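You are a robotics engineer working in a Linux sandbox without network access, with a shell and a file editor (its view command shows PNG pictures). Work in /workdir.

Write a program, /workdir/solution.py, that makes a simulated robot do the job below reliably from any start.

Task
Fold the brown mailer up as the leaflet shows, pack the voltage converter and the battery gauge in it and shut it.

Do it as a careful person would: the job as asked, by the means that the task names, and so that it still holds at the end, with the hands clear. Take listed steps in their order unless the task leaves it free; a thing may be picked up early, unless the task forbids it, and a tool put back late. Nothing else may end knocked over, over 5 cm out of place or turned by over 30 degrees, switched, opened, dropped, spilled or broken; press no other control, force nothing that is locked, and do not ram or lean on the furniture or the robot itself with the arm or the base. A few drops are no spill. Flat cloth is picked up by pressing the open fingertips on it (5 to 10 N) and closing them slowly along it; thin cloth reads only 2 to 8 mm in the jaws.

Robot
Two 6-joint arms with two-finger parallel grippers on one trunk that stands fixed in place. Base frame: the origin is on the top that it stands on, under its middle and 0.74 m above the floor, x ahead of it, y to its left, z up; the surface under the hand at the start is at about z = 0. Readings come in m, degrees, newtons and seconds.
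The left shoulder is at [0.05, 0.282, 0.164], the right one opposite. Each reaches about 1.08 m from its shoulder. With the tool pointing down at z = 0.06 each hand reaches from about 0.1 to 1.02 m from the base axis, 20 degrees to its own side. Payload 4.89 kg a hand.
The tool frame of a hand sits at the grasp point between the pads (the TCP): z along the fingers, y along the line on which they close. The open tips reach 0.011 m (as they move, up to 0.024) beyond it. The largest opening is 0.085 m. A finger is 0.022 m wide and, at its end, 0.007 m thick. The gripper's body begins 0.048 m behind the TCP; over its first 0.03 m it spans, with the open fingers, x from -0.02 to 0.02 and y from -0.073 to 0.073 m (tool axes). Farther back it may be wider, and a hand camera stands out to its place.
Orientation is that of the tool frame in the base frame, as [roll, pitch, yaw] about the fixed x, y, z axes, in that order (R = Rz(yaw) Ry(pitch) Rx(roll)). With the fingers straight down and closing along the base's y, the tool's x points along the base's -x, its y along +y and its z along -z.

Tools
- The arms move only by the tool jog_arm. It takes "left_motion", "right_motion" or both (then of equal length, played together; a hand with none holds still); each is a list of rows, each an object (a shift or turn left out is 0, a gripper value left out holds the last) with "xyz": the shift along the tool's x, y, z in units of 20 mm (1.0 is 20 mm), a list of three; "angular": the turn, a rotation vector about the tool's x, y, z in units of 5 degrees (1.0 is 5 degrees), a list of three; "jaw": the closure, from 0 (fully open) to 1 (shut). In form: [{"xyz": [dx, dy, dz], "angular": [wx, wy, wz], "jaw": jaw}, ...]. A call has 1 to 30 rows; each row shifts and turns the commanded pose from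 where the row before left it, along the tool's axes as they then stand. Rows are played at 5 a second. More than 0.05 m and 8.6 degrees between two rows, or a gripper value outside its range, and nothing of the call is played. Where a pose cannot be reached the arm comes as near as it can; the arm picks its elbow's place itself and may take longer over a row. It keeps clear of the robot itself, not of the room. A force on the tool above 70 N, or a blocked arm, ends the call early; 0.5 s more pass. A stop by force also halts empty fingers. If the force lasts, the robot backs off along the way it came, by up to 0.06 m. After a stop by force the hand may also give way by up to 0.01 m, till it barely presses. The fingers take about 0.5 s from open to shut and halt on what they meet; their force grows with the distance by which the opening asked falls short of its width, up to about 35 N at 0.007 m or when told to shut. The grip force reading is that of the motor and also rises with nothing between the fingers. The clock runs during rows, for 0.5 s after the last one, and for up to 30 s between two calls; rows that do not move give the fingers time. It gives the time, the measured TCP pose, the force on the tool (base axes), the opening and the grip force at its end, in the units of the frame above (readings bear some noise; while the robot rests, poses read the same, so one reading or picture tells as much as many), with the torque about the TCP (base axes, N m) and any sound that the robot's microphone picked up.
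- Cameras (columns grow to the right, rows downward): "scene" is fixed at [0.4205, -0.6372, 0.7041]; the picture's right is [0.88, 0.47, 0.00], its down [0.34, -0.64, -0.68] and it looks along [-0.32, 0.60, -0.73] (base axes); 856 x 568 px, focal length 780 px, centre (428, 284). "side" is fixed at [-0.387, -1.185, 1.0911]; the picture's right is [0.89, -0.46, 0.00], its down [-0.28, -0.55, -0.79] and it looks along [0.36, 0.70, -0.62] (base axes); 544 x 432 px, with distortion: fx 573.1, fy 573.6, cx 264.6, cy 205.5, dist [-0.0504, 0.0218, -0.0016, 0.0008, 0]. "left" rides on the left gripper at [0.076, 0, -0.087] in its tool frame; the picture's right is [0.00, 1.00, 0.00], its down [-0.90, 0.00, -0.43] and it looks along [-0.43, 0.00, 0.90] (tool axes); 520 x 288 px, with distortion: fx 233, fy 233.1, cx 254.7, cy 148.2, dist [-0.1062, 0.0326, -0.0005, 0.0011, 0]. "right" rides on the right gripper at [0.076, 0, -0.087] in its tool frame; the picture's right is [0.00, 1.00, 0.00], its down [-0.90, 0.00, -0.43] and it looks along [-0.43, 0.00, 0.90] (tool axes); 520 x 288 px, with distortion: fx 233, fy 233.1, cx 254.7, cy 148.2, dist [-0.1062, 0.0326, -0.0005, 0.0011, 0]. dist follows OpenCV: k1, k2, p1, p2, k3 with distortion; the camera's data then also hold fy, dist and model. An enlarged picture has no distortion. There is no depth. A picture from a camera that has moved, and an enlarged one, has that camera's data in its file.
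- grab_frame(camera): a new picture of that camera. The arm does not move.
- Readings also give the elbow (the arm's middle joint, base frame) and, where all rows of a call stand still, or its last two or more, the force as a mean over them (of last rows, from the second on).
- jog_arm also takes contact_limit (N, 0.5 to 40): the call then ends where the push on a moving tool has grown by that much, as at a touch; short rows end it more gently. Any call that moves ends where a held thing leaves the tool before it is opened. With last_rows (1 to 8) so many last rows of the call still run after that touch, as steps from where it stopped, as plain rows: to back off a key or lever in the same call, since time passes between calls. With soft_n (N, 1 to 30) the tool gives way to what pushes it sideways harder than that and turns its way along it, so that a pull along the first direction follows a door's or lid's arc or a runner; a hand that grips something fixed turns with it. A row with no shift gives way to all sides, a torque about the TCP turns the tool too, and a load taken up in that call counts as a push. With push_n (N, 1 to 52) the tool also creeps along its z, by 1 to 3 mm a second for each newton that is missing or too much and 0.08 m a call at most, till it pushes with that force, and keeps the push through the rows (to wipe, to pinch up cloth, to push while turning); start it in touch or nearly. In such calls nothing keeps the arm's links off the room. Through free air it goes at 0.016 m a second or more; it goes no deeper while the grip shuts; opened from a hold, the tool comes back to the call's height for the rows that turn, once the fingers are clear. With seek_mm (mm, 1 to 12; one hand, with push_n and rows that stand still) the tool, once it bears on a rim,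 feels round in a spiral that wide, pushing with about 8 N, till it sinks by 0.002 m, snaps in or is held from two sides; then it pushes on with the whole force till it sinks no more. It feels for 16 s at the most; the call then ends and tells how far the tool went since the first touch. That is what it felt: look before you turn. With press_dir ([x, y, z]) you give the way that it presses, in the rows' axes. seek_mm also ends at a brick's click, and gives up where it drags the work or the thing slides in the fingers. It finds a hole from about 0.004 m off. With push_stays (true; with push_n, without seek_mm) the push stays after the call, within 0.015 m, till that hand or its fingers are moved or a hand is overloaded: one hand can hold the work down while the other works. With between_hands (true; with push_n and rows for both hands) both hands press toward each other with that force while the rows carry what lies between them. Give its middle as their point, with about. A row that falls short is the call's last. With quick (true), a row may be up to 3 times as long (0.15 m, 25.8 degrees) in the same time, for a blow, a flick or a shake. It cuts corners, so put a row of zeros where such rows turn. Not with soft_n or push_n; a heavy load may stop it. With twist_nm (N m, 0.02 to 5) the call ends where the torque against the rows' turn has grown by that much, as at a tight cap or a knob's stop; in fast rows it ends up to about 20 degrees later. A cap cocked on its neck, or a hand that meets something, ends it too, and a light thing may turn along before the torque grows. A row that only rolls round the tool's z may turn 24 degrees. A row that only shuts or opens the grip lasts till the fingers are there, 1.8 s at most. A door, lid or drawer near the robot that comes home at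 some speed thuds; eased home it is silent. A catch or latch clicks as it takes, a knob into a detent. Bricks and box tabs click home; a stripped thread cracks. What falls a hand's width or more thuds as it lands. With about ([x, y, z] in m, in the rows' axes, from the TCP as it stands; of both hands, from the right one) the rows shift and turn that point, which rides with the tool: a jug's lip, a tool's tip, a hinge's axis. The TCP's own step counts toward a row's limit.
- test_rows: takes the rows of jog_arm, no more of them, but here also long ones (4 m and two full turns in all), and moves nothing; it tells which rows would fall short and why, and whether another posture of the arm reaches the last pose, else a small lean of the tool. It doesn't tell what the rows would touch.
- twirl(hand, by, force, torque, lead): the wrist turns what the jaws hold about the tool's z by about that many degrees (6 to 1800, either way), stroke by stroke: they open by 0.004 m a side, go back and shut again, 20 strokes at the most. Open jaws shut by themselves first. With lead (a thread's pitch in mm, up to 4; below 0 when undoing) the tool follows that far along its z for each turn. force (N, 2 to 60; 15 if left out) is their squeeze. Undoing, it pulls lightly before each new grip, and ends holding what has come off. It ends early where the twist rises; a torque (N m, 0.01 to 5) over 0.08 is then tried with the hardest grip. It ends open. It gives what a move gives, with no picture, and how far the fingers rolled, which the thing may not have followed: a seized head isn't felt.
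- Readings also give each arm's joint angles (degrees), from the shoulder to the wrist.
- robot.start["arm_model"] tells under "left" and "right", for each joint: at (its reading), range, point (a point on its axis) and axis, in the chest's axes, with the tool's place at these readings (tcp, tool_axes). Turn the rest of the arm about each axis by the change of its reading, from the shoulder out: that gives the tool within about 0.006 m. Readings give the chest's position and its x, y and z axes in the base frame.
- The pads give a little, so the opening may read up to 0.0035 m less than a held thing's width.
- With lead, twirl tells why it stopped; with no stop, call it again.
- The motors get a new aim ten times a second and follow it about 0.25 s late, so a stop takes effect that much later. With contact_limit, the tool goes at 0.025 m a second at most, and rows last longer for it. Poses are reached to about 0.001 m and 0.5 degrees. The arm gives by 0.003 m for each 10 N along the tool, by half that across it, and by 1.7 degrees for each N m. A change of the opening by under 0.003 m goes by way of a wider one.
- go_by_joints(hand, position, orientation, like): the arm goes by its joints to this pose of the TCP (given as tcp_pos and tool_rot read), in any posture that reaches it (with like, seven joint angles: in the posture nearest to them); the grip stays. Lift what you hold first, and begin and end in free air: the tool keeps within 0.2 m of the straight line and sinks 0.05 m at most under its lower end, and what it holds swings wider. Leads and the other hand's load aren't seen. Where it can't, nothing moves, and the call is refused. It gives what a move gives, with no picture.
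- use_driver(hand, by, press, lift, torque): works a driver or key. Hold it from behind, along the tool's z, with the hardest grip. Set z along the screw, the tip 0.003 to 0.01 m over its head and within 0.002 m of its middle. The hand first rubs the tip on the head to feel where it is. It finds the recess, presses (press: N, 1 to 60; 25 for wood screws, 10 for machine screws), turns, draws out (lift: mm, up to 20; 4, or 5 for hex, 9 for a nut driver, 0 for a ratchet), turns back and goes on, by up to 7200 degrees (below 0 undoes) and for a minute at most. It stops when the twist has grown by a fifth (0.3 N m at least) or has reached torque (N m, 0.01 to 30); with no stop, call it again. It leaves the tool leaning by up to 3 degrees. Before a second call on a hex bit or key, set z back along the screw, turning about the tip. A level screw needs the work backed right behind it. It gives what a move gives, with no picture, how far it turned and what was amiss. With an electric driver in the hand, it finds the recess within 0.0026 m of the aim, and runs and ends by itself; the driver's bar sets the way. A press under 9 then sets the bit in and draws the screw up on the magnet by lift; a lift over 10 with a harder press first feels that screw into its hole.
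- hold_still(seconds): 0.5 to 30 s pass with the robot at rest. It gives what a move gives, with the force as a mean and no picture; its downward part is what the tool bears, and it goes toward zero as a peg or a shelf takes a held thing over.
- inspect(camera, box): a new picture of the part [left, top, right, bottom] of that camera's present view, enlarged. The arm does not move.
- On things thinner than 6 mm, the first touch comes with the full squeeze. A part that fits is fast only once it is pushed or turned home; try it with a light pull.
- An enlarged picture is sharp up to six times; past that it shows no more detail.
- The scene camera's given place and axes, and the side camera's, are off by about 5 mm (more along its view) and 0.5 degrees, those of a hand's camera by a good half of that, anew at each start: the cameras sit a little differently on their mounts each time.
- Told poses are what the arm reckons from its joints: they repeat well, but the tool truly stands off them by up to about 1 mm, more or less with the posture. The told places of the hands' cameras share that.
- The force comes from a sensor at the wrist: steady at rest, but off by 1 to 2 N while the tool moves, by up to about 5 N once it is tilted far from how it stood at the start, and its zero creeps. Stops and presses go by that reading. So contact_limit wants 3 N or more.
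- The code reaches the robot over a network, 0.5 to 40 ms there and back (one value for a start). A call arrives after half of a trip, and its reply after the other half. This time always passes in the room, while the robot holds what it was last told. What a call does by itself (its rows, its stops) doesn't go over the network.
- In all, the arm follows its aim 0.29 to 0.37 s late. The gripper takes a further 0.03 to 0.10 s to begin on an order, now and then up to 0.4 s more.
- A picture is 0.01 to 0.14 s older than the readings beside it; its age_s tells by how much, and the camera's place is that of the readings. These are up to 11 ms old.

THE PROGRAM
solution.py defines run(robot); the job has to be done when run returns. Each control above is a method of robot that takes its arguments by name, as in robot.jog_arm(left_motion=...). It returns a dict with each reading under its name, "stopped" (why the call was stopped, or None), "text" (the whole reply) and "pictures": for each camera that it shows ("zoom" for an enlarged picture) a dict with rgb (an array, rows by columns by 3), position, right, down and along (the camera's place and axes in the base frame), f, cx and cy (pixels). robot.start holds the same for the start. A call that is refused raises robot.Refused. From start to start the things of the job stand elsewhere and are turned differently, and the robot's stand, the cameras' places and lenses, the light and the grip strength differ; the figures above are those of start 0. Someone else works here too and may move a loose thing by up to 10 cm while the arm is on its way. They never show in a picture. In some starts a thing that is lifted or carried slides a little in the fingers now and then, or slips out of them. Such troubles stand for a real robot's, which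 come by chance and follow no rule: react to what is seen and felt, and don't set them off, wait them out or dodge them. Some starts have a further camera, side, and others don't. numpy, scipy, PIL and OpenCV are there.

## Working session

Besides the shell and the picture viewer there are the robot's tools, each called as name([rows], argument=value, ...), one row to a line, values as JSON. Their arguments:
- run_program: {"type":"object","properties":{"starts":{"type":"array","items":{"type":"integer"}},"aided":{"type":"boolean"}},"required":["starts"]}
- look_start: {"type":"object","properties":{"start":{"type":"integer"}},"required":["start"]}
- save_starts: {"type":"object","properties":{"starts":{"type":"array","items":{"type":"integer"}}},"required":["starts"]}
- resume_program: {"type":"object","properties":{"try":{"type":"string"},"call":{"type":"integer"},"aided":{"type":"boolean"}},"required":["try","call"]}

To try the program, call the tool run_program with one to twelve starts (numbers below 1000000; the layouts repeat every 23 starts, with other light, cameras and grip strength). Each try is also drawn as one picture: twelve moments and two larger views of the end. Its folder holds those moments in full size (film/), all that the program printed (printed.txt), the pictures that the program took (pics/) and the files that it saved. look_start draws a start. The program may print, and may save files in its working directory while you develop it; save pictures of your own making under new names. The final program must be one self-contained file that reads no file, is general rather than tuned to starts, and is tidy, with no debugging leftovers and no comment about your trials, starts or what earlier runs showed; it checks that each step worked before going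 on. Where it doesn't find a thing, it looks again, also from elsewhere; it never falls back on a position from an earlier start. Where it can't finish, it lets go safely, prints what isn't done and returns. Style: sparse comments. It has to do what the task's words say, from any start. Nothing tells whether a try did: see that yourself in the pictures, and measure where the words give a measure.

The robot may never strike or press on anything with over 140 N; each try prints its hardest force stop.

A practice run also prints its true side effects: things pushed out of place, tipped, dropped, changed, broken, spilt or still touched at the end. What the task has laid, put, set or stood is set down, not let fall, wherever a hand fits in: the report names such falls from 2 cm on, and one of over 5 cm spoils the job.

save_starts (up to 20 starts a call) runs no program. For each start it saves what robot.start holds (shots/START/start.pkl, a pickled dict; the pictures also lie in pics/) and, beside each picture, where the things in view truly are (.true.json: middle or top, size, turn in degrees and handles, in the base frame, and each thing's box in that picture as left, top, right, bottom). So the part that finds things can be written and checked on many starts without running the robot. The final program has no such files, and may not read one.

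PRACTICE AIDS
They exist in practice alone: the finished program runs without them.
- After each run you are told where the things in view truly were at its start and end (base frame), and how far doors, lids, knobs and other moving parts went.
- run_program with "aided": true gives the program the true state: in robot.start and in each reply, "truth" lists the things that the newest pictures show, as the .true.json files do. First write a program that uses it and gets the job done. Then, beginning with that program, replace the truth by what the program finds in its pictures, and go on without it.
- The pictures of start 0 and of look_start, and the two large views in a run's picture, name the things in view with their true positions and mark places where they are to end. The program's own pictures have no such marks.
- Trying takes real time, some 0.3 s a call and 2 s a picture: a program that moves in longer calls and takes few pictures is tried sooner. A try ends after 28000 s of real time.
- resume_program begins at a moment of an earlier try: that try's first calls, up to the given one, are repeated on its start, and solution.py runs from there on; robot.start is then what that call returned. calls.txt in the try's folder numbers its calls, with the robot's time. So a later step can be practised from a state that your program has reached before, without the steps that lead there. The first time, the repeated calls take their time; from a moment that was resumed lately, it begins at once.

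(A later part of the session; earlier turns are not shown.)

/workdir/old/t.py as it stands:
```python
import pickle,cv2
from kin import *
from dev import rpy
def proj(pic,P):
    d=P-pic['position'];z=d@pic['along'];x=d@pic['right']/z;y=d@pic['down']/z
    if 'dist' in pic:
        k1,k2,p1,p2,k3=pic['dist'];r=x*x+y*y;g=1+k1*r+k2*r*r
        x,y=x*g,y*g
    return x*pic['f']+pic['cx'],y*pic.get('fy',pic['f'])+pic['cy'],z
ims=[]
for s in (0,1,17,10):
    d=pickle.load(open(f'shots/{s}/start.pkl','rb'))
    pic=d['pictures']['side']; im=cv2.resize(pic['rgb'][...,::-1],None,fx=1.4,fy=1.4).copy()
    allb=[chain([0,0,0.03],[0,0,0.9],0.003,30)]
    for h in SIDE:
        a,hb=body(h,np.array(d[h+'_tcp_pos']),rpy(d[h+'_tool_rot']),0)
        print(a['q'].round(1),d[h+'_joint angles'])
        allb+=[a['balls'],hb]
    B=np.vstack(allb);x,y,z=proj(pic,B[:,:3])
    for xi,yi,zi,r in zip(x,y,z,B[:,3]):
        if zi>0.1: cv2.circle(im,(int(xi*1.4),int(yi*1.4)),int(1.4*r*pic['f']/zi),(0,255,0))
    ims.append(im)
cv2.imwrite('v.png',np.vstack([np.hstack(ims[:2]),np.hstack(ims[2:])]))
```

```bash
cd /workdir; ls; wc -l src/*.py *.py; cat mk.sh
```

```text
dev.py
e.py
fake.py
lay.py
mk.sh
mont.py
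old
pics
runs
shots
solution.py
src
start0
t.py
t2.py
v.png
v2.png
  261 src/10_geometry.py
  114 src/20_rig.py
  188 src/50_fold.py
   63 src/dev.py
   94 dev.py
   46 e.py
   30 fake.py
   32 lay.py
   12 mont.py
  672 solution.py
   38 t.py
   45 t2.py
 1595 total
#!/bin/bash
cd /workdir
if [ -n "$1" ]; then cat src/[0-9]*.py src/dev.py "$1" > solution.py; else cat src/[0-9]*.py > solution.py; fi
python3 -c "import ast;ast.parse(open('/workdir/solution.py').read())"
```

```bash
cd /workdir; cat src/10_geometry.py
```

```text
"""Folds the roll-end mailer, packs the converter and the gauge in it and shuts it."""
import itertools
import re

import cv2
import numpy as np
from scipy import ndimage
from scipy.optimize import least_squares
from scipy.spatial import cKDTree
from scipy.spatial.distance import cdist
from scipy.spatial.transform import Rotation

SIDE = {'left': 1, 'right': -1}
OTHER = {'left': 'right', 'right': 'left'}


class Trouble(Exception):
    pass


def vec(*values):
    return np.array(values, float)


X, Y, Z = np.eye(3)


def unit(v):
    return v / np.linalg.norm(v)


def turn(axis, degrees):
    return cv2.Rodrigues(unit(axis) * np.radians(degrees))[0]


def cos(degrees):
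    return np.cos(np.radians(degrees))


def sin(degrees):
    return np.sin(np.radians(degrees))


def wrap(degrees, period=360):
    return (degrees + period / 2) % period - period / 2


def rotvec(R):
    return Rotation.from_matrix(R).as_rotvec()


def upright(x, lean=0, toward=X):
    """Tool axes: fingers down, camera toward x, then the wrist leaned toward a direction."""
    x = unit(vec(x[0], x[1], 0))
    return turn(np.cross(Z, toward), lean) @ np.column_stack([x, np.cross(x, Z), -Z])


def reach_of(jaw):
    """How far the fingertips stand beyond the TCP."""
    return 0.011 + 0.0132 * (1 - (1 - jaw) ** 2)


def jaw_for(opening):
    return float(np.clip(1 - opening / 0.085, 0, 1))


def pose_at(point, R, local, jaw=1.0):
    """The pose (position, axes, jaw) that brings a point of the tool to a place."""
    return point - R @ local, R, jaw


def between(a, b, step=0.04, swing=8.0, extra_roll=0):
    """Poses that lead from a to b; the roll about the tool's z may go the long way round."""
    axis = np.cross(a[1][:, 2], b[1][:, 2])
    tilt = np.degrees(np.arctan2(np.linalg.norm(axis), a[1][:, 2] @ b[1][:, 2]))
    axis = axis if tilt > 1e-6 else Z
    rest = (turn(axis, tilt) @ a[1]).T @ b[1]
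    roll = np.degrees(np.arctan2(rest[1, 0], rest[0, 0]))
    roll -= np.sign(roll) * extra_roll
    n = int(max(1, np.ceil(np.linalg.norm(b[0] - a[0]) / step), np.ceil(np.hypot(tilt, roll) / swing)))
    return [(a[0] + (b[0] - a[0]) * t, turn(axis, tilt * t) @ a[1] @ turn(Z, roll * t), a[2] + (b[2] - a[2]) * t)
            for t in np.arange(1, n + 1) / n]


def through(poses, **limits):
    return [p for a, b in zip(poses, poses[1:]) for p in between(a, b, **limits)]


def shifted(pose, shift):
    return pose[0] + shift, pose[1], pose[2]


# ---- the robot as balls (x, y, z, radius)

def chain(a, b, radius, n):
    t = np.linspace(0, 1, n)[:, None]
    return np.column_stack([a + (b - a) * t, np.full(n, radius)])


POST = np.vstack([chain(vec(0, 0, 0.015), vec(0, 0, 0.035), 0.046, 2), chain(vec(-0.06, 0, 0.09), vec(0.035, 0, 0.09), 0.034, 5),
                  chain(vec(0, 0, 0.1), vec(-0.12, 0, 0.8), 0.023, 28)])
FINGER_BALLS = 6
ELBOW_ROOM = 0.27, 0.68  # how far the arms may swing out behind and beside the stand


def hand_balls(pose):
    """The first FINGER_BALLS balls are the pads."""
    p, R, jaw = pose
    w, tip = 0.0425 * (1 - jaw), reach_of(jaw)
    finger = [(0.005, w + 0.003, tip - 0.007, 0.006), (-0.005, w + 0.003, tip - 0.007, 0.006), (0, w + 0.004, tip - 0.019, 0.011),
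              (0, w + 0.008, tip - 0.034, 0.013), (0, 0.016 + 0.85 * w, tip - 0.05, 0.015), (0, 0.03 + 0.6 * w, -0.042, 0.017),
              (0, 0.045 + 0.24 * w, -0.062, 0.019), (0, 0.02, -0.068, 0.022), (0, 0.025, -0.09, 0.022)]
    balls = [(x, s * y, z, r) for x, y, z, r in finger for s in (1, -1)]
    balls += [(-0.038, 0, -0.096, 0.02), (-0.038, 0, -0.112, 0.02), (0.082, 0, -0.098, 0.026), (0.05, 0, -0.115, 0.014)]
    balls += [(0, 0, z, 0.04) for z in (-0.125, -0.15, -0.18, -0.21, -0.242, -0.265)]
    balls = np.array(balls)
    balls[:, :3] = p + balls[:, :3] @ R.T
    return balls


def arm_posture(hand, pose):
    """The balls of the arm's upper and lower part and its last joint's angle, or None out of reach."""
    p, R = pose[:2]
    s = SIDE[hand]
    shoulder, wrist = vec(0.06, 0.42 * s, 0.164), p - 0.242 * R[:, 2]
    d = wrist - shoulder
    if np.hypot(d[0], d[1]) < 0.17:
        return None
    pan = np.arctan2(d[1], d[0]) + s * np.arcsin(0.134 / np.hypot(d[0], d[1]))
    ahead = vec(np.cos(pan), np.sin(pan), 0)
    inward = s * vec(ahead[1], -ahead[0], 0)
    link = s * np.cross(inward, R[:, 2])
    if np.linalg.norm(link) < 0.4:
        return None
    link = unit(link)
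    bend = wrist - 0.1 * link
    x, z = (bend - shoulder) @ ahead, bend[2] - shoulder[2]
    span, last = np.hypot(x, z), np.degrees(np.arctan2(-s * R[:, 1] @ link, -R[:, 0] @ link))
    if not 0.17 < span < 0.79 or abs(last) > 171:
        return None
    lift = np.arctan2(x, z) - np.arccos((span ** 2 + 0.425 ** 2 - 0.392 ** 2) / (2 * 0.425 * span))
    elbow = shoulder + 0.425 * (np.sin(lift) * ahead + np.cos(lift) * Z)
    upper = [chain(shoulder - 0.08 * Z, shoulder + 0.02 * Z, 0.065, 3), chain(shoulder + 0.06 * inward, shoulder + 0.158 * inward, 0.06, 3),
             chain(shoulder + 0.138 * inward, elbow + 0.138 * inward, 0.052, 9), chain(elbow + 0.15 * inward, elbow + 0.02 * inward, 0.057, 4)]
    lower = [chain(elbow + 0.007 * inward, bend - 0.127 * inward, 0.041, 10), chain(bend - 0.147 * inward, bend, 0.042, 5),
             chain(bend - 0.02 * link, wrist, 0.042, 4)]
    return np.vstack(upper), np.vstack(lower), last


def all_balls(hand, pose):
    arm = arm_posture(hand, pose)
    return np.vstack([hand_balls(pose), *(arm[:2] if arm else ())])


def gap(a, b):
    if not len(b):
        return 1.0
    return (cdist(a[:, :3], b[:, :3]) - a[:, 3:] - b[:, 3]).min()


def clearance(hand, path, hard, soft=(), bodies=(), enough=-1.0):
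    """The least room along a path. The pads may touch what is soft; bodies are the other arm's."""
    least, before = 1.0, None
    for pose in path:
        arm = arm_posture(hand, pose)
        if arm is None or (before is not None and abs(arm[2] - before) > 90):
            return -1.0
        before = arm[2]
        own = hand_balls(pose)
        moving = np.vstack([own, arm[1]])
        whole = np.vstack([moving, arm[0]])
        x, y, z, radius = whole[FINGER_BALLS:].T
        least = min(least, gap(own, arm[0]), gap(whole, POST), gap(moving, hard), gap(moving[FINGER_BALLS:], soft),
                    gap(whole, bodies) - 0.005, (z - radius).min() + 0.005,
                    (x - radius).min() + ELBOW_ROOM[0], ELBOW_ROOM[1] - (abs(y) + radius).max())
        if least < enough:
            break
    return least


# ---- the mailer: u along its length, v toward the lid, from the middle of its floor

CARD = 0.003
HINGE_V, HINGE_U, EAR_U = 0.0515, 0.088, 0.085


def mirrored(half):
    return half + [(-u, v) for u, v in half[::-1]]


def make_panels():
    """name: (parent, distance of the hinge from the middle, outward direction, outline in the flat blank)."""
    notch = [(0.011 * cos(a), -0.111 + 0.011 * sin(a)) for a in (0, 30, 60)]
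    corner = [(0.0524 + 0.02 * cos(a), 0.243 + 0.02 * sin(a)) for a in (0, 30, 60, 90)]
    panels = {'floor': (None, 0, X, mirrored([(0.088, -0.0515), (0.088, 0.0515)])),
              'front': ('floor', HINGE_V, -Y, mirrored(notch[::-1] + [(0.085, -0.111), (0.085, -0.0515)])),
              'back': ('floor', HINGE_V, Y, mirrored([(0.085, 0.0515), (0.085, 0.11)])),
              'lid': ('back', 0.11, Y, mirrored([(0.0778, 0.11), (0.0778, 0.21)])),
              'flap': ('lid', 0.21, Y, mirrored([(0.0724, 0.21)] + corner))}
    ear = [(0.085, 0.0545), (0.1327, 0.0545), (0.1327, 0.0935), (0.1074, 0.107), (0.085, 0.109)]
    wing = [(0.0778, 0.113), (0.0837, 0.114), (0.096, 0.12), (0.1117, 0.1335), (0.1268, 0.154), (0.1268, 0.1864), (0.0778, 0.204)]
    inner = [(0.154, 0.0486), (0.2117, 0.0455), (0.2117, 0.009), (0.2144, 0.009)]
    for s in (1, -1):
        ends = {'outer': ('floor', HINGE_U, [(0.088, -0.0529), (0.147, -0.0529), (0.147, 0.0529), (0.088, 0.0529)]),
                'top': (('outer', s), 0.147, [(0.147, -0.0529), (0.154, -0.0486), (0.154, 0.0486), (0.147, 0.0529)]),
                'inner': (('top', s), 0.154, [(u, -v) for u, v in inner] + inner[::-1]),
                'front ear': ('front', EAR_U, [(u, -v) for u, v in ear[::-1]]),
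                'back ear': ('back', EAR_U, ear), 'wing': ('lid', 0.077, wing)}
        for name, (parent, hinge, outline) in ends.items():
            panels[name, s] = (parent, hinge, s * X, [(s * u, v) for u, v in outline[::s]])
    return {name: (*rest, np.array([(u, v, CARD / 2) for u, v in outline])) for name, (*rest, outline) in panels.items()}


PANELS = make_panels()


def spread(outline, step):
    """Points on and within an outline."""
    rim = [a + (b - a) * t for a, b in zip(outline, np.roll(outline, -1, 0))
           for t in np.arange(0, 1, step / max(step, np.linalg.norm(b - a)))]
    low, high = outline.min(0), outline.max(0)
    grid = [vec(u, v, low[2]) for u in np.arange(low[0] + step, high[0], step) for v in np.arange(low[1] + step, high[1], step)]
    return np.array(rim + [p for p in grid if cv2.pointPolygonTest(outline[:, :2].astype('f4'), (p[0], p[1]), False) > 0])


PANEL_POINTS = {name: spread(panel[3], 0.012) for name, panel in PANELS.items()}


class Mailer:
    """Where the mailer lies and how far each crease is folded (degrees)."""

    def __init__(self, x, y, yaw, folds=None):
        self.centre, self.yaw, self.R = vec(x, y, 0), yaw, turn(Z, yaw)
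        self.folds = dict(folds or {})
        self.u, self.v = self.R[:, 0], self.R[:, 1]

    def at(self, u, v, z):
        return self.centre + self.R @ vec(u, v, z)

    def local(self, point):
        return (point - self.centre) @ self.R

    def moved(self, x, y, yaw):
        return Mailer(x, y, yaw, self.folds)

    def folded(self, folds):
        return Mailer(*self.centre[:2], self.yaw, {**self.folds, **folds})

    def frames(self):
        """For each panel, the turn and shift that take it from the flat blank to its place."""
        frames = {None: (self.R, self.centre)}
        for name, (parent, hinge, out, _) in PANELS.items():
            R, t = frames[parent]
            fold, pivot = turn(np.cross(out, Z), self.folds.get(name, 0)), hinge * out + CARD / 2 * Z
            frames[name] = R @ fold, t + R @ (pivot - fold @ pivot)
        return frames

    def balls(self, without=()):
        frames = self.frames()
        points = np.vstack([p @ frames[n][0].T + frames[n][1] for n, p in PANEL_POINTS.items() if n not in without])
        return np.column_stack([points, np.full(len(points), CARD / 2)])
```

```bash
cd /workdir; cat src/20_rig.py; cat src/dev.py
```

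```text
# ---- the arms

def around_shoulder(hand, path, bulge):
    """Bends a straight path into an arc about the arm's first axis."""
    axis = vec(0.06, 0.42 * SIDE[hand], 0)
    t = np.linspace(0, 1, len(path))
    (x0, y0, _), (x1, y1, _) = path[0][0] - axis, path[-1][0] - axis
    radius = np.interp(t, (0, 1), np.hypot((x0, x1), (y0, y1))) + bulge * np.sin(np.pi * t)
    angle = np.interp(t, (0, 1), np.arctan2((y0, y1), (x0, x1)))
    return [(axis + vec(r * np.cos(a), r * np.sin(a), p[2]), R, jaw) for r, a, (p, R, jaw) in zip(radius, angle, path)]


class Rig:
    """Keeps the commanded poses and turns paths of poses into rows."""

    def __init__(self, robot):
        self.robot, self.reading = robot, robot.start
        self.aim = {h: (*self.measured(h), jaw_for(robot.start[h + '_opening'])) for h in SIDE}

    def measured(self, hand):
        return vec(*self.reading[hand + '_tcp_pos']), Rotation.from_euler('xyz', self.reading[hand + '_tool_rot'], True).as_matrix()

    def force(self, hand):
        return vec(*self.reading[hand + '_force'])

    def opening(self, hand):
        return self.reading[hand + '_opening']

    def rows(self, hand, path):
        rows, (p, R, _) = [], self.aim[hand]
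        for q, S, jaw in path:
            rows.append({'xyz': (R.T @ (q - p) / 0.02).tolist(), 'angular': (np.degrees(rotvec(R.T @ S)) / 5).tolist(),
                         'jaw': float(np.clip(jaw, 0, 1))})
            p, R = q, S
        return rows

    def play(self, paths, carrying=False, **options):
        """Plays a path for one hand or both; False if that was stopped on the way."""
        count = max(map(len, paths.values()))
        paths = {h: list(path) + [path[-1]] * (count - len(path)) for h, path in paths.items()}
        first = 0
        while first < count:
            part = {h: path[first:first + 30] for h, path in paths.items()}
            self.reading = self.robot.jog_arm(**{h + '_motion': self.rows(h, path) for h, path in part.items()}, **options)
            self.aim.update({h: path[-1] for h, path in part.items()})
            stop = self.reading['stopped']
            if not stop:
                first += 30
                continue
            row = re.search(r'row (\d+)', stop)
            done = min(count - 1, first + (int(row[1]) - 1 if row else 0))
            self.aim = {h: (*self.measured(h), paths[h][done][2] if h in paths else self.aim[h][2]) for h in SIDE}
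            if carrying or 'left the tool' not in stop:
                return False
            # Card that was only brushed by both pads counts as let go, too.
            first = done + 1
            rest = {h: through([self.aim[h], path[min(first, count - 1)]], step=0.01) + path[first + 1:] for h, path in paths.items()}
            return self.play(rest, **options)
        return True

    def go(self, hand, *poses, step=0.04, swing=8.0, **options):
        return self.play({hand: through([self.aim[hand], *poses], step=step, swing=swing)}, **options)

    def move(self, hand, *poses, **options):
        if not self.go(hand, *poses, **options):
            raise Trouble(f"the {hand} hand was stopped: {self.reading['stopped']}")

    def grip(self, hand, jaw, rows=2):
        self.play({hand: [(*self.aim[hand][:2], jaw)] * rows})

    def touch(self, hand, shift, force=4.0, step=0.002):
        """Moves till the tool meets something; True if it did."""
        return not self.go(hand, shifted(self.aim[hand], shift), step=step, contact_limit=force)

    def press(self, hand, force):
        """Bears down with this force till the hand is next moved."""
        pose = self.aim[hand]
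        self.play({hand: [pose] * 6}, push_n=force, push_stays=True, press_dir=(pose[1].T @ -Z).tolist())
        self.resync(hand)

    def wait(self, seconds):
        self.reading = self.robot.hold_still(seconds=seconds)

    def route(self, hand, goal, hard):
        """The lowest path to the goal that keeps clear of everything, or None."""
        start, bodies = self.aim[hand], all_balls(OTHER[hand], self.aim[OTHER[hand]])
        ends = [clearance(hand, [pose], hard, bodies=bodies) - 0.0015 for pose in (start, goal)]
        for margin in (0.02, 0.01, 0.003):
            for height, along_tool in [(0, False)] + [(h, a) for h in (0.06, 0.11, 0.16, 0.22, 0.28) for a in (False, True)]:
                a, b = [shifted(p, max(0, height - p[0][2]) * (p[1][:, 2] / min(-0.7, p[1][2, 2]) if along_tool else Z)) for p in (start, goal)]
                a, b = (*a[:2], start[2]), (*b[:2], goal[2])
                for bulge, extra in itertools.product((None, 0, -0.05, 0.08), (0, 360)):
                    middle = [a] + between(a, b, 0.03, 7, extra)
                    middle = middle if bulge is None else around_shoulder(hand, middle, bulge)
                    legs = (middle, margin), ([start, a], min(margin, ends[0])), ([b, goal], max(0.001, min(margin, ends[1])))
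                    if all(clearance(hand, through(leg, step=0.012, swing=4), hard, bodies=bodies, enough=need) >= need for leg, need in legs):
                        return through([start] + middle + [goal], step=0.04)
        return None

    def travel(self, hand, goal, hard):
        path = self.route(hand, goal, hard)
        if path is None:
            raise Trouble(f'the {hand} hand finds no free way')
        if not self.play({hand: path + [goal]}):
            raise Trouble(f"the {hand} hand was stopped on its way: {self.reading['stopped']}")
        self.resync(hand)
        if np.linalg.norm(self.aim[hand][0] - goal[0]) > 0.0015:
            print('   travel', hand, 'err', ((self.aim[hand][0] - goal[0]) * 1000).round(1), self.force(hand))

    def resync(self, hand):
        """In free air the hand stands where it is aimed."""
        self.aim[hand] = (*self.measured(hand), self.aim[hand][2])


# ======== dev only
import time, pickle
np.set_printoptions(precision=4, suppress=True, linewidth=160)
def tname(n):
    w = n[13:].split()
    s = {'left': -1, 'right': 1}.get(w[0])
    rest = ' '.join(w[1:] if s else w)
    key = {'front wall': 'front', 'back wall': 'back', 'lid': 'lid', 'tuck flap': 'flap', 'outer wall': 'outer', 'wall top': 'top', 'inner wall': 'inner', 'lid wing': 'wing'}.get(rest, rest)
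    return (key, s) if s else key
def short(k): return k if isinstance(k, str) else ''.join(w[0] for w in k[0].split()) + '+-'[k[1] < 0]
class Spy:
    """robot proxy that keeps the newest truth"""
    def __init__(s, robot):
        s._r = robot; s.start = robot.start; s.Refused = robot.Refused; s.truth = robot.start.get('truth', []); s.folds = {}; s.n = 0; s.box = None
        s._take(robot.start)
    def _take(s, r):
        if r.get('truth'):
            s.truth = r['truth']
            for t in s.truth:
                if t['name'] == 'brown mailer': s.box = t
                elif 'now' in t and t['name'].startswith('brown mailer'): s.folds[tname(t['name'])] = t['now']
    def __getattr__(s, name):
        def f(**kw):
            r = getattr(s._r, name)(**kw); s.n += 1; s._take(r)
            if r.get('stopped'): print('   [%d] stopped: %s' % (s.n, r['stopped'][:70]))
            if name == 'jog_arm':
                extra = [l for l in r['text'].split('\n') if not l.startswith(('time', 'left_', 'right_', 'chest', 'left joints', 'right joints', 'stopped'))]
                extra = [l for l in extra if not l.startswith('stopped') and 'the commanded pose' not in l]
                if extra: print('   [%d]' % s.n, str(extra)[:200])
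            return r
        return f
    def mailer(s): return Mailer(*s.box['centre'][:2], s.box['yaw'], s.folds)
    def thing(s, name): return next((t for t in s.truth if t['name'] == name), None)
def tell(rig, tag, *cams):
    s = rig.robot
    for c in cams: s.grab_frame(camera=c)
    m = s.mailer()
    print('[%d] t=%.0f %s' % (s.n, rig.reading['time'], tag), s.box['centre'], s.box['yaw'], 'tilt', s.box['tilt'], ' '.join('%s=%.0f' % (short(k), v) for k, v in s.folds.items() if abs(v) > 1.5),
          '|', *['%s F%s' % (h[0], (rig.force(h) @ m.R).round(1)) for h in SIDE])
    return m

def leaflet_balls(x, y, yaw):
    R = turn(Z, yaw)
    return np.array([[*(vec(x, y, 0) + R @ vec(a, -0.0965 + 0.193 * t + 0.016, 0.265 * t - 0.012)), 0.02] for a in np.linspace(-.2, .2, 21) for t in np.linspace(0.03, 0.97, 16)])

def why(hand, path, hard, mailer, touched=(), bodies=()):
    fr = mailer.frames(); worst = []
    for k, pose in enumerate(path):
        arm = arm_posture(hand, pose)
        if arm is None: worst.append((-1, k, 'reach')); continue
        own = hand_balls(pose); moving = np.vstack([own, arm[1]]); whole = np.vstack([moving, arm[0]])
        x, y, z, r = whole[FINGER_BALLS:].T
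        terms = {'self': gap(own, arm[0]), 'post': gap(whole, POST), 'room': gap(moving, hard), 'other': gap(whole, bodies) - .005, 'table': (z - r).min() + .005,
                 'behind': (x - r).min() + ELBOW_ROOM[0], 'beside': ELBOW_ROOM[1] - (abs(y) + r).max()}
        for n, p in PANEL_POINTS.items():
            if n not in touched:
                b = np.column_stack([p @ fr[n][0].T + fr[n][1], np.full(len(p), .0015)])
                d = (cdist(moving[FINGER_BALLS:, :3], b[:, :3]) - moving[FINGER_BALLS:, 3:] - .0015).min(1)
                terms['%s/%d' % (short(n), d.argmin() + FINGER_BALLS)] = d.min()
        n = min(terms, key=terms.get); worst.append((round(terms[n] * 1000), k, n))
    return sorted(worst)[:3]
```

```bash
cd /workdir; cat src/50_fold.py; cat e.py; cat t.py
```

```text
# ---- the job

def tip_corner(R, jaw, direction):
    """The point of the fingertips' ends that lies farthest along a direction (tool frame)."""
    d = np.tanh(30 * (direction @ R))
    return vec(0.011 * d[0], (0.0425 * (1 - jaw) + 0.007) * d[1], reach_of(jaw))


def tip_at(point, R, direction, jaw=1.0):
    return pose_at(point, R, tip_corner(R, jaw, direction), jaw)


def swept(hand, path):
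    return np.vstack([all_balls(hand, pose) for pose in path[::max(1, len(path) // 8)] + path[-1:]])


class Job:
    def __init__(self, robot):
        self.rig = Rig(robot)
        self.mailer = None
        self.room = np.zeros((0, 4))
        self.floor = {hand: 0.0 for hand in SIDE}

    def obstacles(self):
        return np.vstack([self.room, self.mailer.balls()])

    def travel(self, hand, pose):
        self.rig.travel(hand, pose, self.obstacles())

    def park(self, hand):
        self.travel(hand, (vec(0.42, 0.33 * SIDE[hand], 0.2), upright(-X), self.rig.aim[hand][2]))

    def best(self, hand, options, card, bodies=()):
        """Of paths in order of liking, the first with nearly as much room as any."""
        rooms, whole = [], self.obstacles()
        for path in options:
            bar = max(rooms, default=-1)
            room = min(0.02, clearance(hand, path[:1], whole))
            rooms.append(room if room < bar else min(room, clearance(hand, path[::max(1, len(path) // 14)] + path[-1:], self.room, card, bodies, bar)))
            if rooms[-1] >= 0.02:
                break
        print('   room', hand, round(max(rooms), 4))
        if max(rooms) < -0.004:
            raise Trouble(f'the {hand} hand has no room to work')
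        return next(i for i, room in enumerate(rooms) if room > max(rooms) - 0.002)

    def hold_down(self, hand, spots, card, work, force=30):
        """Presses the mailer on the table at one of the spots, out of the way of the other hand's work."""
        rig, own = self.rig, SIDE[hand] * Y
        options = [[tip_at(spot + height * Z, upright(turn(Z, roll) @ self.mailer.u, lean, turn(Z, way) @ own), -Z) for height in (0.025, 0.007, 0)]
                   for lean in (10, 20, 30) for way in (0, 45, -45, 90, -90) for spot in spots for roll in (0, 90, 180, 270)]
        path = options[self.best(hand, options, card, swept(OTHER[hand], work))]
        self.travel(hand, path[0])
        rig.move(hand, path[1])
        if not rig.touch(hand, -0.014 * Z):
            raise Trouble('nothing under the hand that should hold the mailer down')
        rig.press(hand, force)

    def lift_off(self, hand, height=0.02):
        self.rig.move(hand, shifted(self.rig.aim[hand], (height + 0.01) * Z), step=0.015)
        self.rig.resync(hand)

    def settled_force(self, hand, path=()):
        self.rig.play({hand: list(path) + [(list(path) or [self.rig.aim[hand]])[-1]] * 2})
        return self.rig.force(hand)

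    def pry(self, hand, hinge, out, length, R, squeeze, angles):
        """Raises a flat panel by rubbing a fingertip up its edge, pressed toward the crease."""
        rig = self.rig
        self.travel(hand, tip_at(hinge + (length + 0.008) * out + 0.007 * Z, R, -out))
        ground = self.floor[hand]
        if rig.touch(hand, -0.011 * Z, step=0.0015):
            ground = rig.aim[hand][0][2] - reach_of(1)
            print('   ground', ground, rig.force(hand))
        rig.move(hand, tip_at(hinge * vec(1, 1, 0) + (length + 0.008) * out + (ground + 0.0008) * Z, R, -out))
        zero = self.settled_force(hand)
        if not rig.touch(hand, -0.016 * out, step=0.001):
            return False
        start = rig.aim[hand]
        tip = start[0] + R @ tip_corner(R, 1, -out) - hinge
        radius, low = tip @ out, np.degrees(np.arctan2(tip[2], tip @ out))
        print('   edge', radius - length, low)
        arc = lambda a: tip_at(hinge + radius * (cos(a + low) * out + sin(a + low) * Z), R, -out)
        force, done = self.settled_force(hand) - zero, 0
        for angle in angles:
            push = force @ (cos(done) * out + sin(done) * Z)
            print('   pry', done, 'C %.1f T %.1f r %.1f' % (push, force @ (sin(done) * out - cos(done) * Z), (radius - length) * 1000))
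            radius -= np.clip((squeeze - push) / 3500, -0.002, 0.003)
            force = self.settled_force(hand, [arc(a) for a in np.linspace(done, angle, 4)]) - zero
            done = angle
        rig.move(hand, shifted(rig.aim[hand], 0.012 * out), step=0.004)
        return True

    def front_grips(self, mailer, hand, angle, leans=(0, 15, 30)):
        """Ways to pinch the front wall, standing at this angle, toward the hand's own end: (above it, on it)."""
        end = np.sign(mailer.u @ Y) * SIDE[hand]
        along = sin(angle) * Z - cos(angle) * mailer.v
        spot = mailer.at(0.035 * end, -HINGE_V, CARD / 2) + 0.024 * along
        return [[pose_at(spot + back * along, turn(mailer.u, 90 - angle) @ upright(x * mailer.u, lean, end * mailer.u), vec(0, 0, 0.024), jaw_for(0.03))
                 for back in (0.05, 0)] for lean in leans for x in (end, -end)]

    def pinch(self, hand, path):
        self.travel(hand, path[0])
        self.rig.move(hand, path[1], step=0.02)
        self.rig.grip(hand, 1)
        return self.rig.opening(hand) > 0.001

    def let_go(self, hand):
        self.rig.grip(hand, jaw_for(0.03))
        self.rig.move(hand, shifted(self.rig.aim[hand], -0.05 * self.rig.aim[hand][1][:, 2]), step=0.025)


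def carried(pose, source, target):
    """Where a hand that holds the mailer is once the mailer has gone from source to target."""
    return target.at(*source.local(pose[0])), target.R @ source.R.T @ pose[1], pose[2]


def swung(pose, pivot, axis, degrees):
    R = turn(axis, degrees)
    return pivot + R @ (pose[0] - pivot), R @ pose[1], pose[2]


def push_arc(hinge, out, radius, angles, x, lean):
    """A fingertip under a panel, driving it round its crease; lean gives the hand's outward lean at each angle."""
    path = []
    for a in angles:
        along, normal = cos(a) * out + sin(a) * Z, cos(a) * Z - sin(a) * out
        R = upright(x, lean(a), out)
        ahead = normal if a > 90 else -out
        path.append(tip_at(hinge + radius * along - CARD / 2 * normal, R, ahead))
    return path


def finger_against(point, R, normal, toward, jaw):
    """A fingertip's side just touching a face; of open jaws, the finger that lies toward a direction."""
    y, thick = (0, 0.007) if jaw == 1 else (np.sign(toward @ R[:, 1]) * (0.0425 * (1 - jaw) + 0.0035), 0.0035)
    depth = abs(normal @ R[:, 0]) * 0.011 + abs(normal @ R[:, 1]) * thick
    return pose_at(point - depth * normal, R, vec(0, y, reach_of(jaw)), jaw)


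# jaw, turn of the hand at the start and the end, lean outward and to the front at the start and the end, height
SWEEPS = {'front ear': [(1, (90, 90), (14, 0), (8, 14), 0.03), (1, (270, 270), (14, 10), (5, 28), 0.03), (1, (0, 90), (14, 0), (8, 14), 0.03)],
          'back ear': [(1, (0, 90), (42, 0), (15, 30), 0.022), (1, (270, 270), (42, 0), (10, 32), 0.022),
                       (0, (90, 90), (23, 0), (10, 28), 0.038), (0, (270, 270), (23, 0), (10, 35), 0.038)],
          'wing': [(jaw, (roll, roll), (lean, 0), (8, 28), 0.108) for jaw, lean in ((0, 12), (1, 20)) for roll in (90, 270)]}


def sweep_paths(mailer, panel, last_angle):
    """Ways for a fingertip to sweep an ear or a wing round, from behind its wall to the inside, and to let it go."""
    name, end = panel
    side, out = -1 if name == 'front ear' else 1, end * mailer.u
    first_angle = min(0, mailer.folds.get(panel, 0)) - 20
    angles = np.linspace(first_angle, last_angle, int((last_angle - first_angle) / 10) + 1)
    frames = [mailer.folded({panel: a}).frames()[panel] for a in angles]
    for jaw, rolls, first, last, height in SWEEPS[name]:
        path = []
        for t, (R, shift) in zip(np.interp(angles, (40, 135), (0, 1)), frames):
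            roll, lean, slant = vec(rolls[0], *first) * (1 - t) + vec(rolls[1], *last) * t
            axes = turn(mailer.u, slant) @ upright(cos(roll) * out - sin(roll) * mailer.v, lean, out)
            point = R @ vec(end * (PANELS[panel][1] + 0.04 - 0.003 * t), side * (HINGE_V + height), 0) + shift
            path.append(finger_against(point, axes, R[:, 2], -out, jaw))
        yield [shifted(path[0], 0.008 * (out + side * mailer.v))] + path + path[-2:-10:-1] + [shifted(path[-9], 0.015 * out + 0.01 * Z)]


def roll_paths(mailer, end):
    for x, v, slant in ((-1, -0.008, 8), (-1, -0.01, 14), (-1, -0.005, 22), (1, -0.003, 29)):
        yield roll_path(mailer, end, x * mailer.v, v, slant)


def roll_path(mailer, end, x, v, slant):
    """The inner finger raises an end panel and drives it over the ears while the outer one backs it."""
    out = end * mailer.u
    keys = [(0.238, 0.012, 25, None)]
    keys += [(HINGE_U + 0.107 * cos(a) + 0.007, 0.0015 + 0.107 * sin(a), np.interp(a, (40, 85), (25, 15)), None) for a in range(10, 86, 5)]
    for a in range(0, 91, 10):
        u = 0.0845 - 0.046 * sin(a) + 0.0115 * cos(a)
        keys.append((u, 0.0605 + 0.046 * cos(a) + 0.0015 * sin(a), 15, max(u, np.interp(a, (70, 90), (0.098, 0.094)))))
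    keys += [(0.042, 0.054, 13, 0.091), (0.045, 0.045, 10, 0.0905), (0.047, 0.036, 6, 0.0905), (0.052, 0.03, 3, 0.0905),
             (0.06, 0.028, 0, 0.09), (0.068, 0.028, 0, 0.09), (0.074, 0.028, 0, 0.0897), (0.079, 0.028, 0, 0.0897)]
    path = []
    for u, z, lean, outer in keys:
        R = turn(mailer.u, slant) @ upright(x, lean, out)
        opening = 0 if outer is None else (outer - u) / cos(lean)
        jaw = jaw_for(opening)
        path.append(pose_at(mailer.at(end * u, v, z), R, vec(0, -np.sign(R[:, 1] @ out) * opening / 2, reach_of(jaw)), jaw))
    return path
def sweep(job, hand, panel, angle):
    rig, m = job.rig, job.mailer
    options = list(sweep_paths(m, panel, angle))
    k = job.best(hand, options, m.balls(without=[panel]), all_balls(OTHER[hand], rig.aim[OTHER[hand]])); work = options[k]; print(k)
    job.travel(hand, work[0])
    rig.move(hand, *work[:-9], step=0.01); tell(rig, 'swept', hand)
    rig.wait(4); rig.move(hand, *work[-9:]); job.mailer = tell(rig, 'rest', hand)

def hold_front(job, hand):
    rig, m = job.rig, job.mailer
    grips = job.front_grips(m, hand, m.folds['front'], leans=(15, 8, 0))
    work = grips[job.best(hand, grips, m.balls(without=['front']), all_balls(OTHER[hand], rig.aim[OTHER[hand]]))]
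    job.pinch(hand, work)
    rig.move(hand, swung(rig.aim[hand], m.at(0, -HINGE_V, CARD / 2), m.u, m.folds['front'] - 89))
    job.mailer = tell(rig, 'pinched', hand)

def run(robot):
    robot = Spy(robot); job = Job(robot); rig = job.rig
    job.room = leaflet_balls(-.163, -.091, 88)
    m = job.mailer = tell(rig, 'start', 'right', 'left', 'scene')
    rig.aim['right'] = (*rig.aim['right'][:2], 1.0)
    rig.move('left', shifted(rig.aim['left'], 0.05 * Z)); job.park('left')
    rig.move('right', carried(rig.aim['right'], m, m.moved(.26, 0, 90)), step=0.015)
    m = job.mailer = tell(rig, 'moved', 'right', 'scene')
    job.let_go('right'); job.park('right')
    job.mailer = tell(rig, 'free', 'right', 'scene')
    hold_front(job, 'left')
    for wall in ('back', 'front'):
        sweep(job, 'right', (wall + ' ear', -1), 145)
    grip = rig.aim['left']; m = job.mailer
    options = [roll_path(m, -1, x, v, slant) for v, slant in ((-0.005, 0), (-0.008, 8), (-0.01, 14)) for x in (-m.v, m.v)]
    k = job.best('right', options, m.folded({'back': 90}).balls(without=[(n, -1) for n in ('outer', 'top', 'inner', 'front ear', 'back ear')]), all_balls('left', grip)); work = options[k]; print(k)
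    job.travel('right', work.pop(0))
    rig.move('left', swung(grip, m.at(HINGE_U, 0, 0), m.v, 12), swing=3); tell(rig, 'tilt', 'right')
    rig.move('right', work[0], step=0.015)
    rig.move('left', grip, swing=2); tell(rig, 'on finger', 'right')
    for a, b in ((0, 26), (26, 32), (32, 34)):
        rig.move('right', *work[a:b], step=0.008); tell(rig, 'roll %d' % b, 'right'); print(rig.opening('right'))
    rig.move('right', shifted(rig.aim['right'], -0.003 * Z))
    rig.grip('right', 1, 4); tell(rig, 'pinch', 'right'); print(rig.opening('right'))
    job.let_go('right'); job.mailer = tell(rig, 'free', 'left', 'right', 'scene')
    sweep(job, 'right', ('wing', -1), 135)
    job.let_go('left'); job.park('left'); job.mailer = tell(rig, 'free', 'left', 'right', 'scene')
    hold_front(job, 'right')
    sweep(job, 'left', ('wing', 1), 135)
    tell(rig, 'end', 'scene')
import sys,time
exec(open('/workdir/solution.py').read())
def pick(hand, options, mailer, touched, bodies=(), enough=0.012, room=np.zeros((0,4))):
    whole, card = np.vstack([room, mailer.balls()]), mailer.balls(without=touched)
    best = -1.0, None
    for path in options:
        r = min(enough, clearance(hand, path[:1], whole))
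        if r > best[0]:
            r = min(r, clearance(hand, path[::max(1, len(path) // 10)] + path[-1:], room, card, bodies, best[0]))
        if r > best[0] + 0.001: best = r, path
        if best[0] >= enough - .001: break
    return best
def plan(m, hand, end):
    holder = OTHER[hand]
    along = Z
    grips=[[pose_at(m.at(-0.035*end,-HINGE_V,.0255)+back*Z, upright(x*m.u,lean,-end*m.u), vec(0,0,.024), jaw_for(.03)) for back in (.05,0)] for lean in (15,8,0) for x in (-end,end)]
    grips=[g+[swung(g[1], m.at(-end*HINGE_U,0,0), -end*m.v, 12)] for g in grips]
    r0,g = pick(holder, grips, m, ['front'])
    if r0<0: return [r0]
    bodies = all_balls(holder,(*g[1][:2],1))
    mm=m.folded({('front ear',end):82,('back ear',end):82})
    r1,_=pick(hand,roll_paths(m,end),mm,[(n,end) for n in ('outer','top','inner','front ear','back ear')],bodies)
    if r1<0: return [r0,r1]
    r2,_=pick(hand,sweep_paths(m,('back ear',end),145),m,[('back ear',end)],bodies,.005)
    m=m.folded({('back ear',end):82})
    r3,_=pick(hand,sweep_paths(m,('front ear',end),145),m,[('front ear',end)],bodies,.005)
    return [r0,r1,r2,r3]
hand=sys.argv[1]; 
for yaw in map(int,sys.argv[2:]):
    print('yaw',yaw)
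    for x in (.18,.22,.26,.30):
        row=[]
        for y in (-.15,-.1,-.05,0,.05,.1,.15):
            end=int(np.sign(sin(yaw+.01))*SIDE[hand])
            m=Mailer(x,y,yaw,{'front':89,'back':90,('back ear',end):-33, ('back ear',-end):90,('front ear',-end):90,('outer',-end):90,('top',-end):90,('inner',-end):90})
            r=plan(m,hand,end); k=int(np.argmin(r))
            row.append('%s%4d'%('grbf'[k],max(-99,r[k]*1000))+('*' if gap(m.balls(),POST)<.01 else ' '))
        print(x,' '.join(row),flush=True)
```

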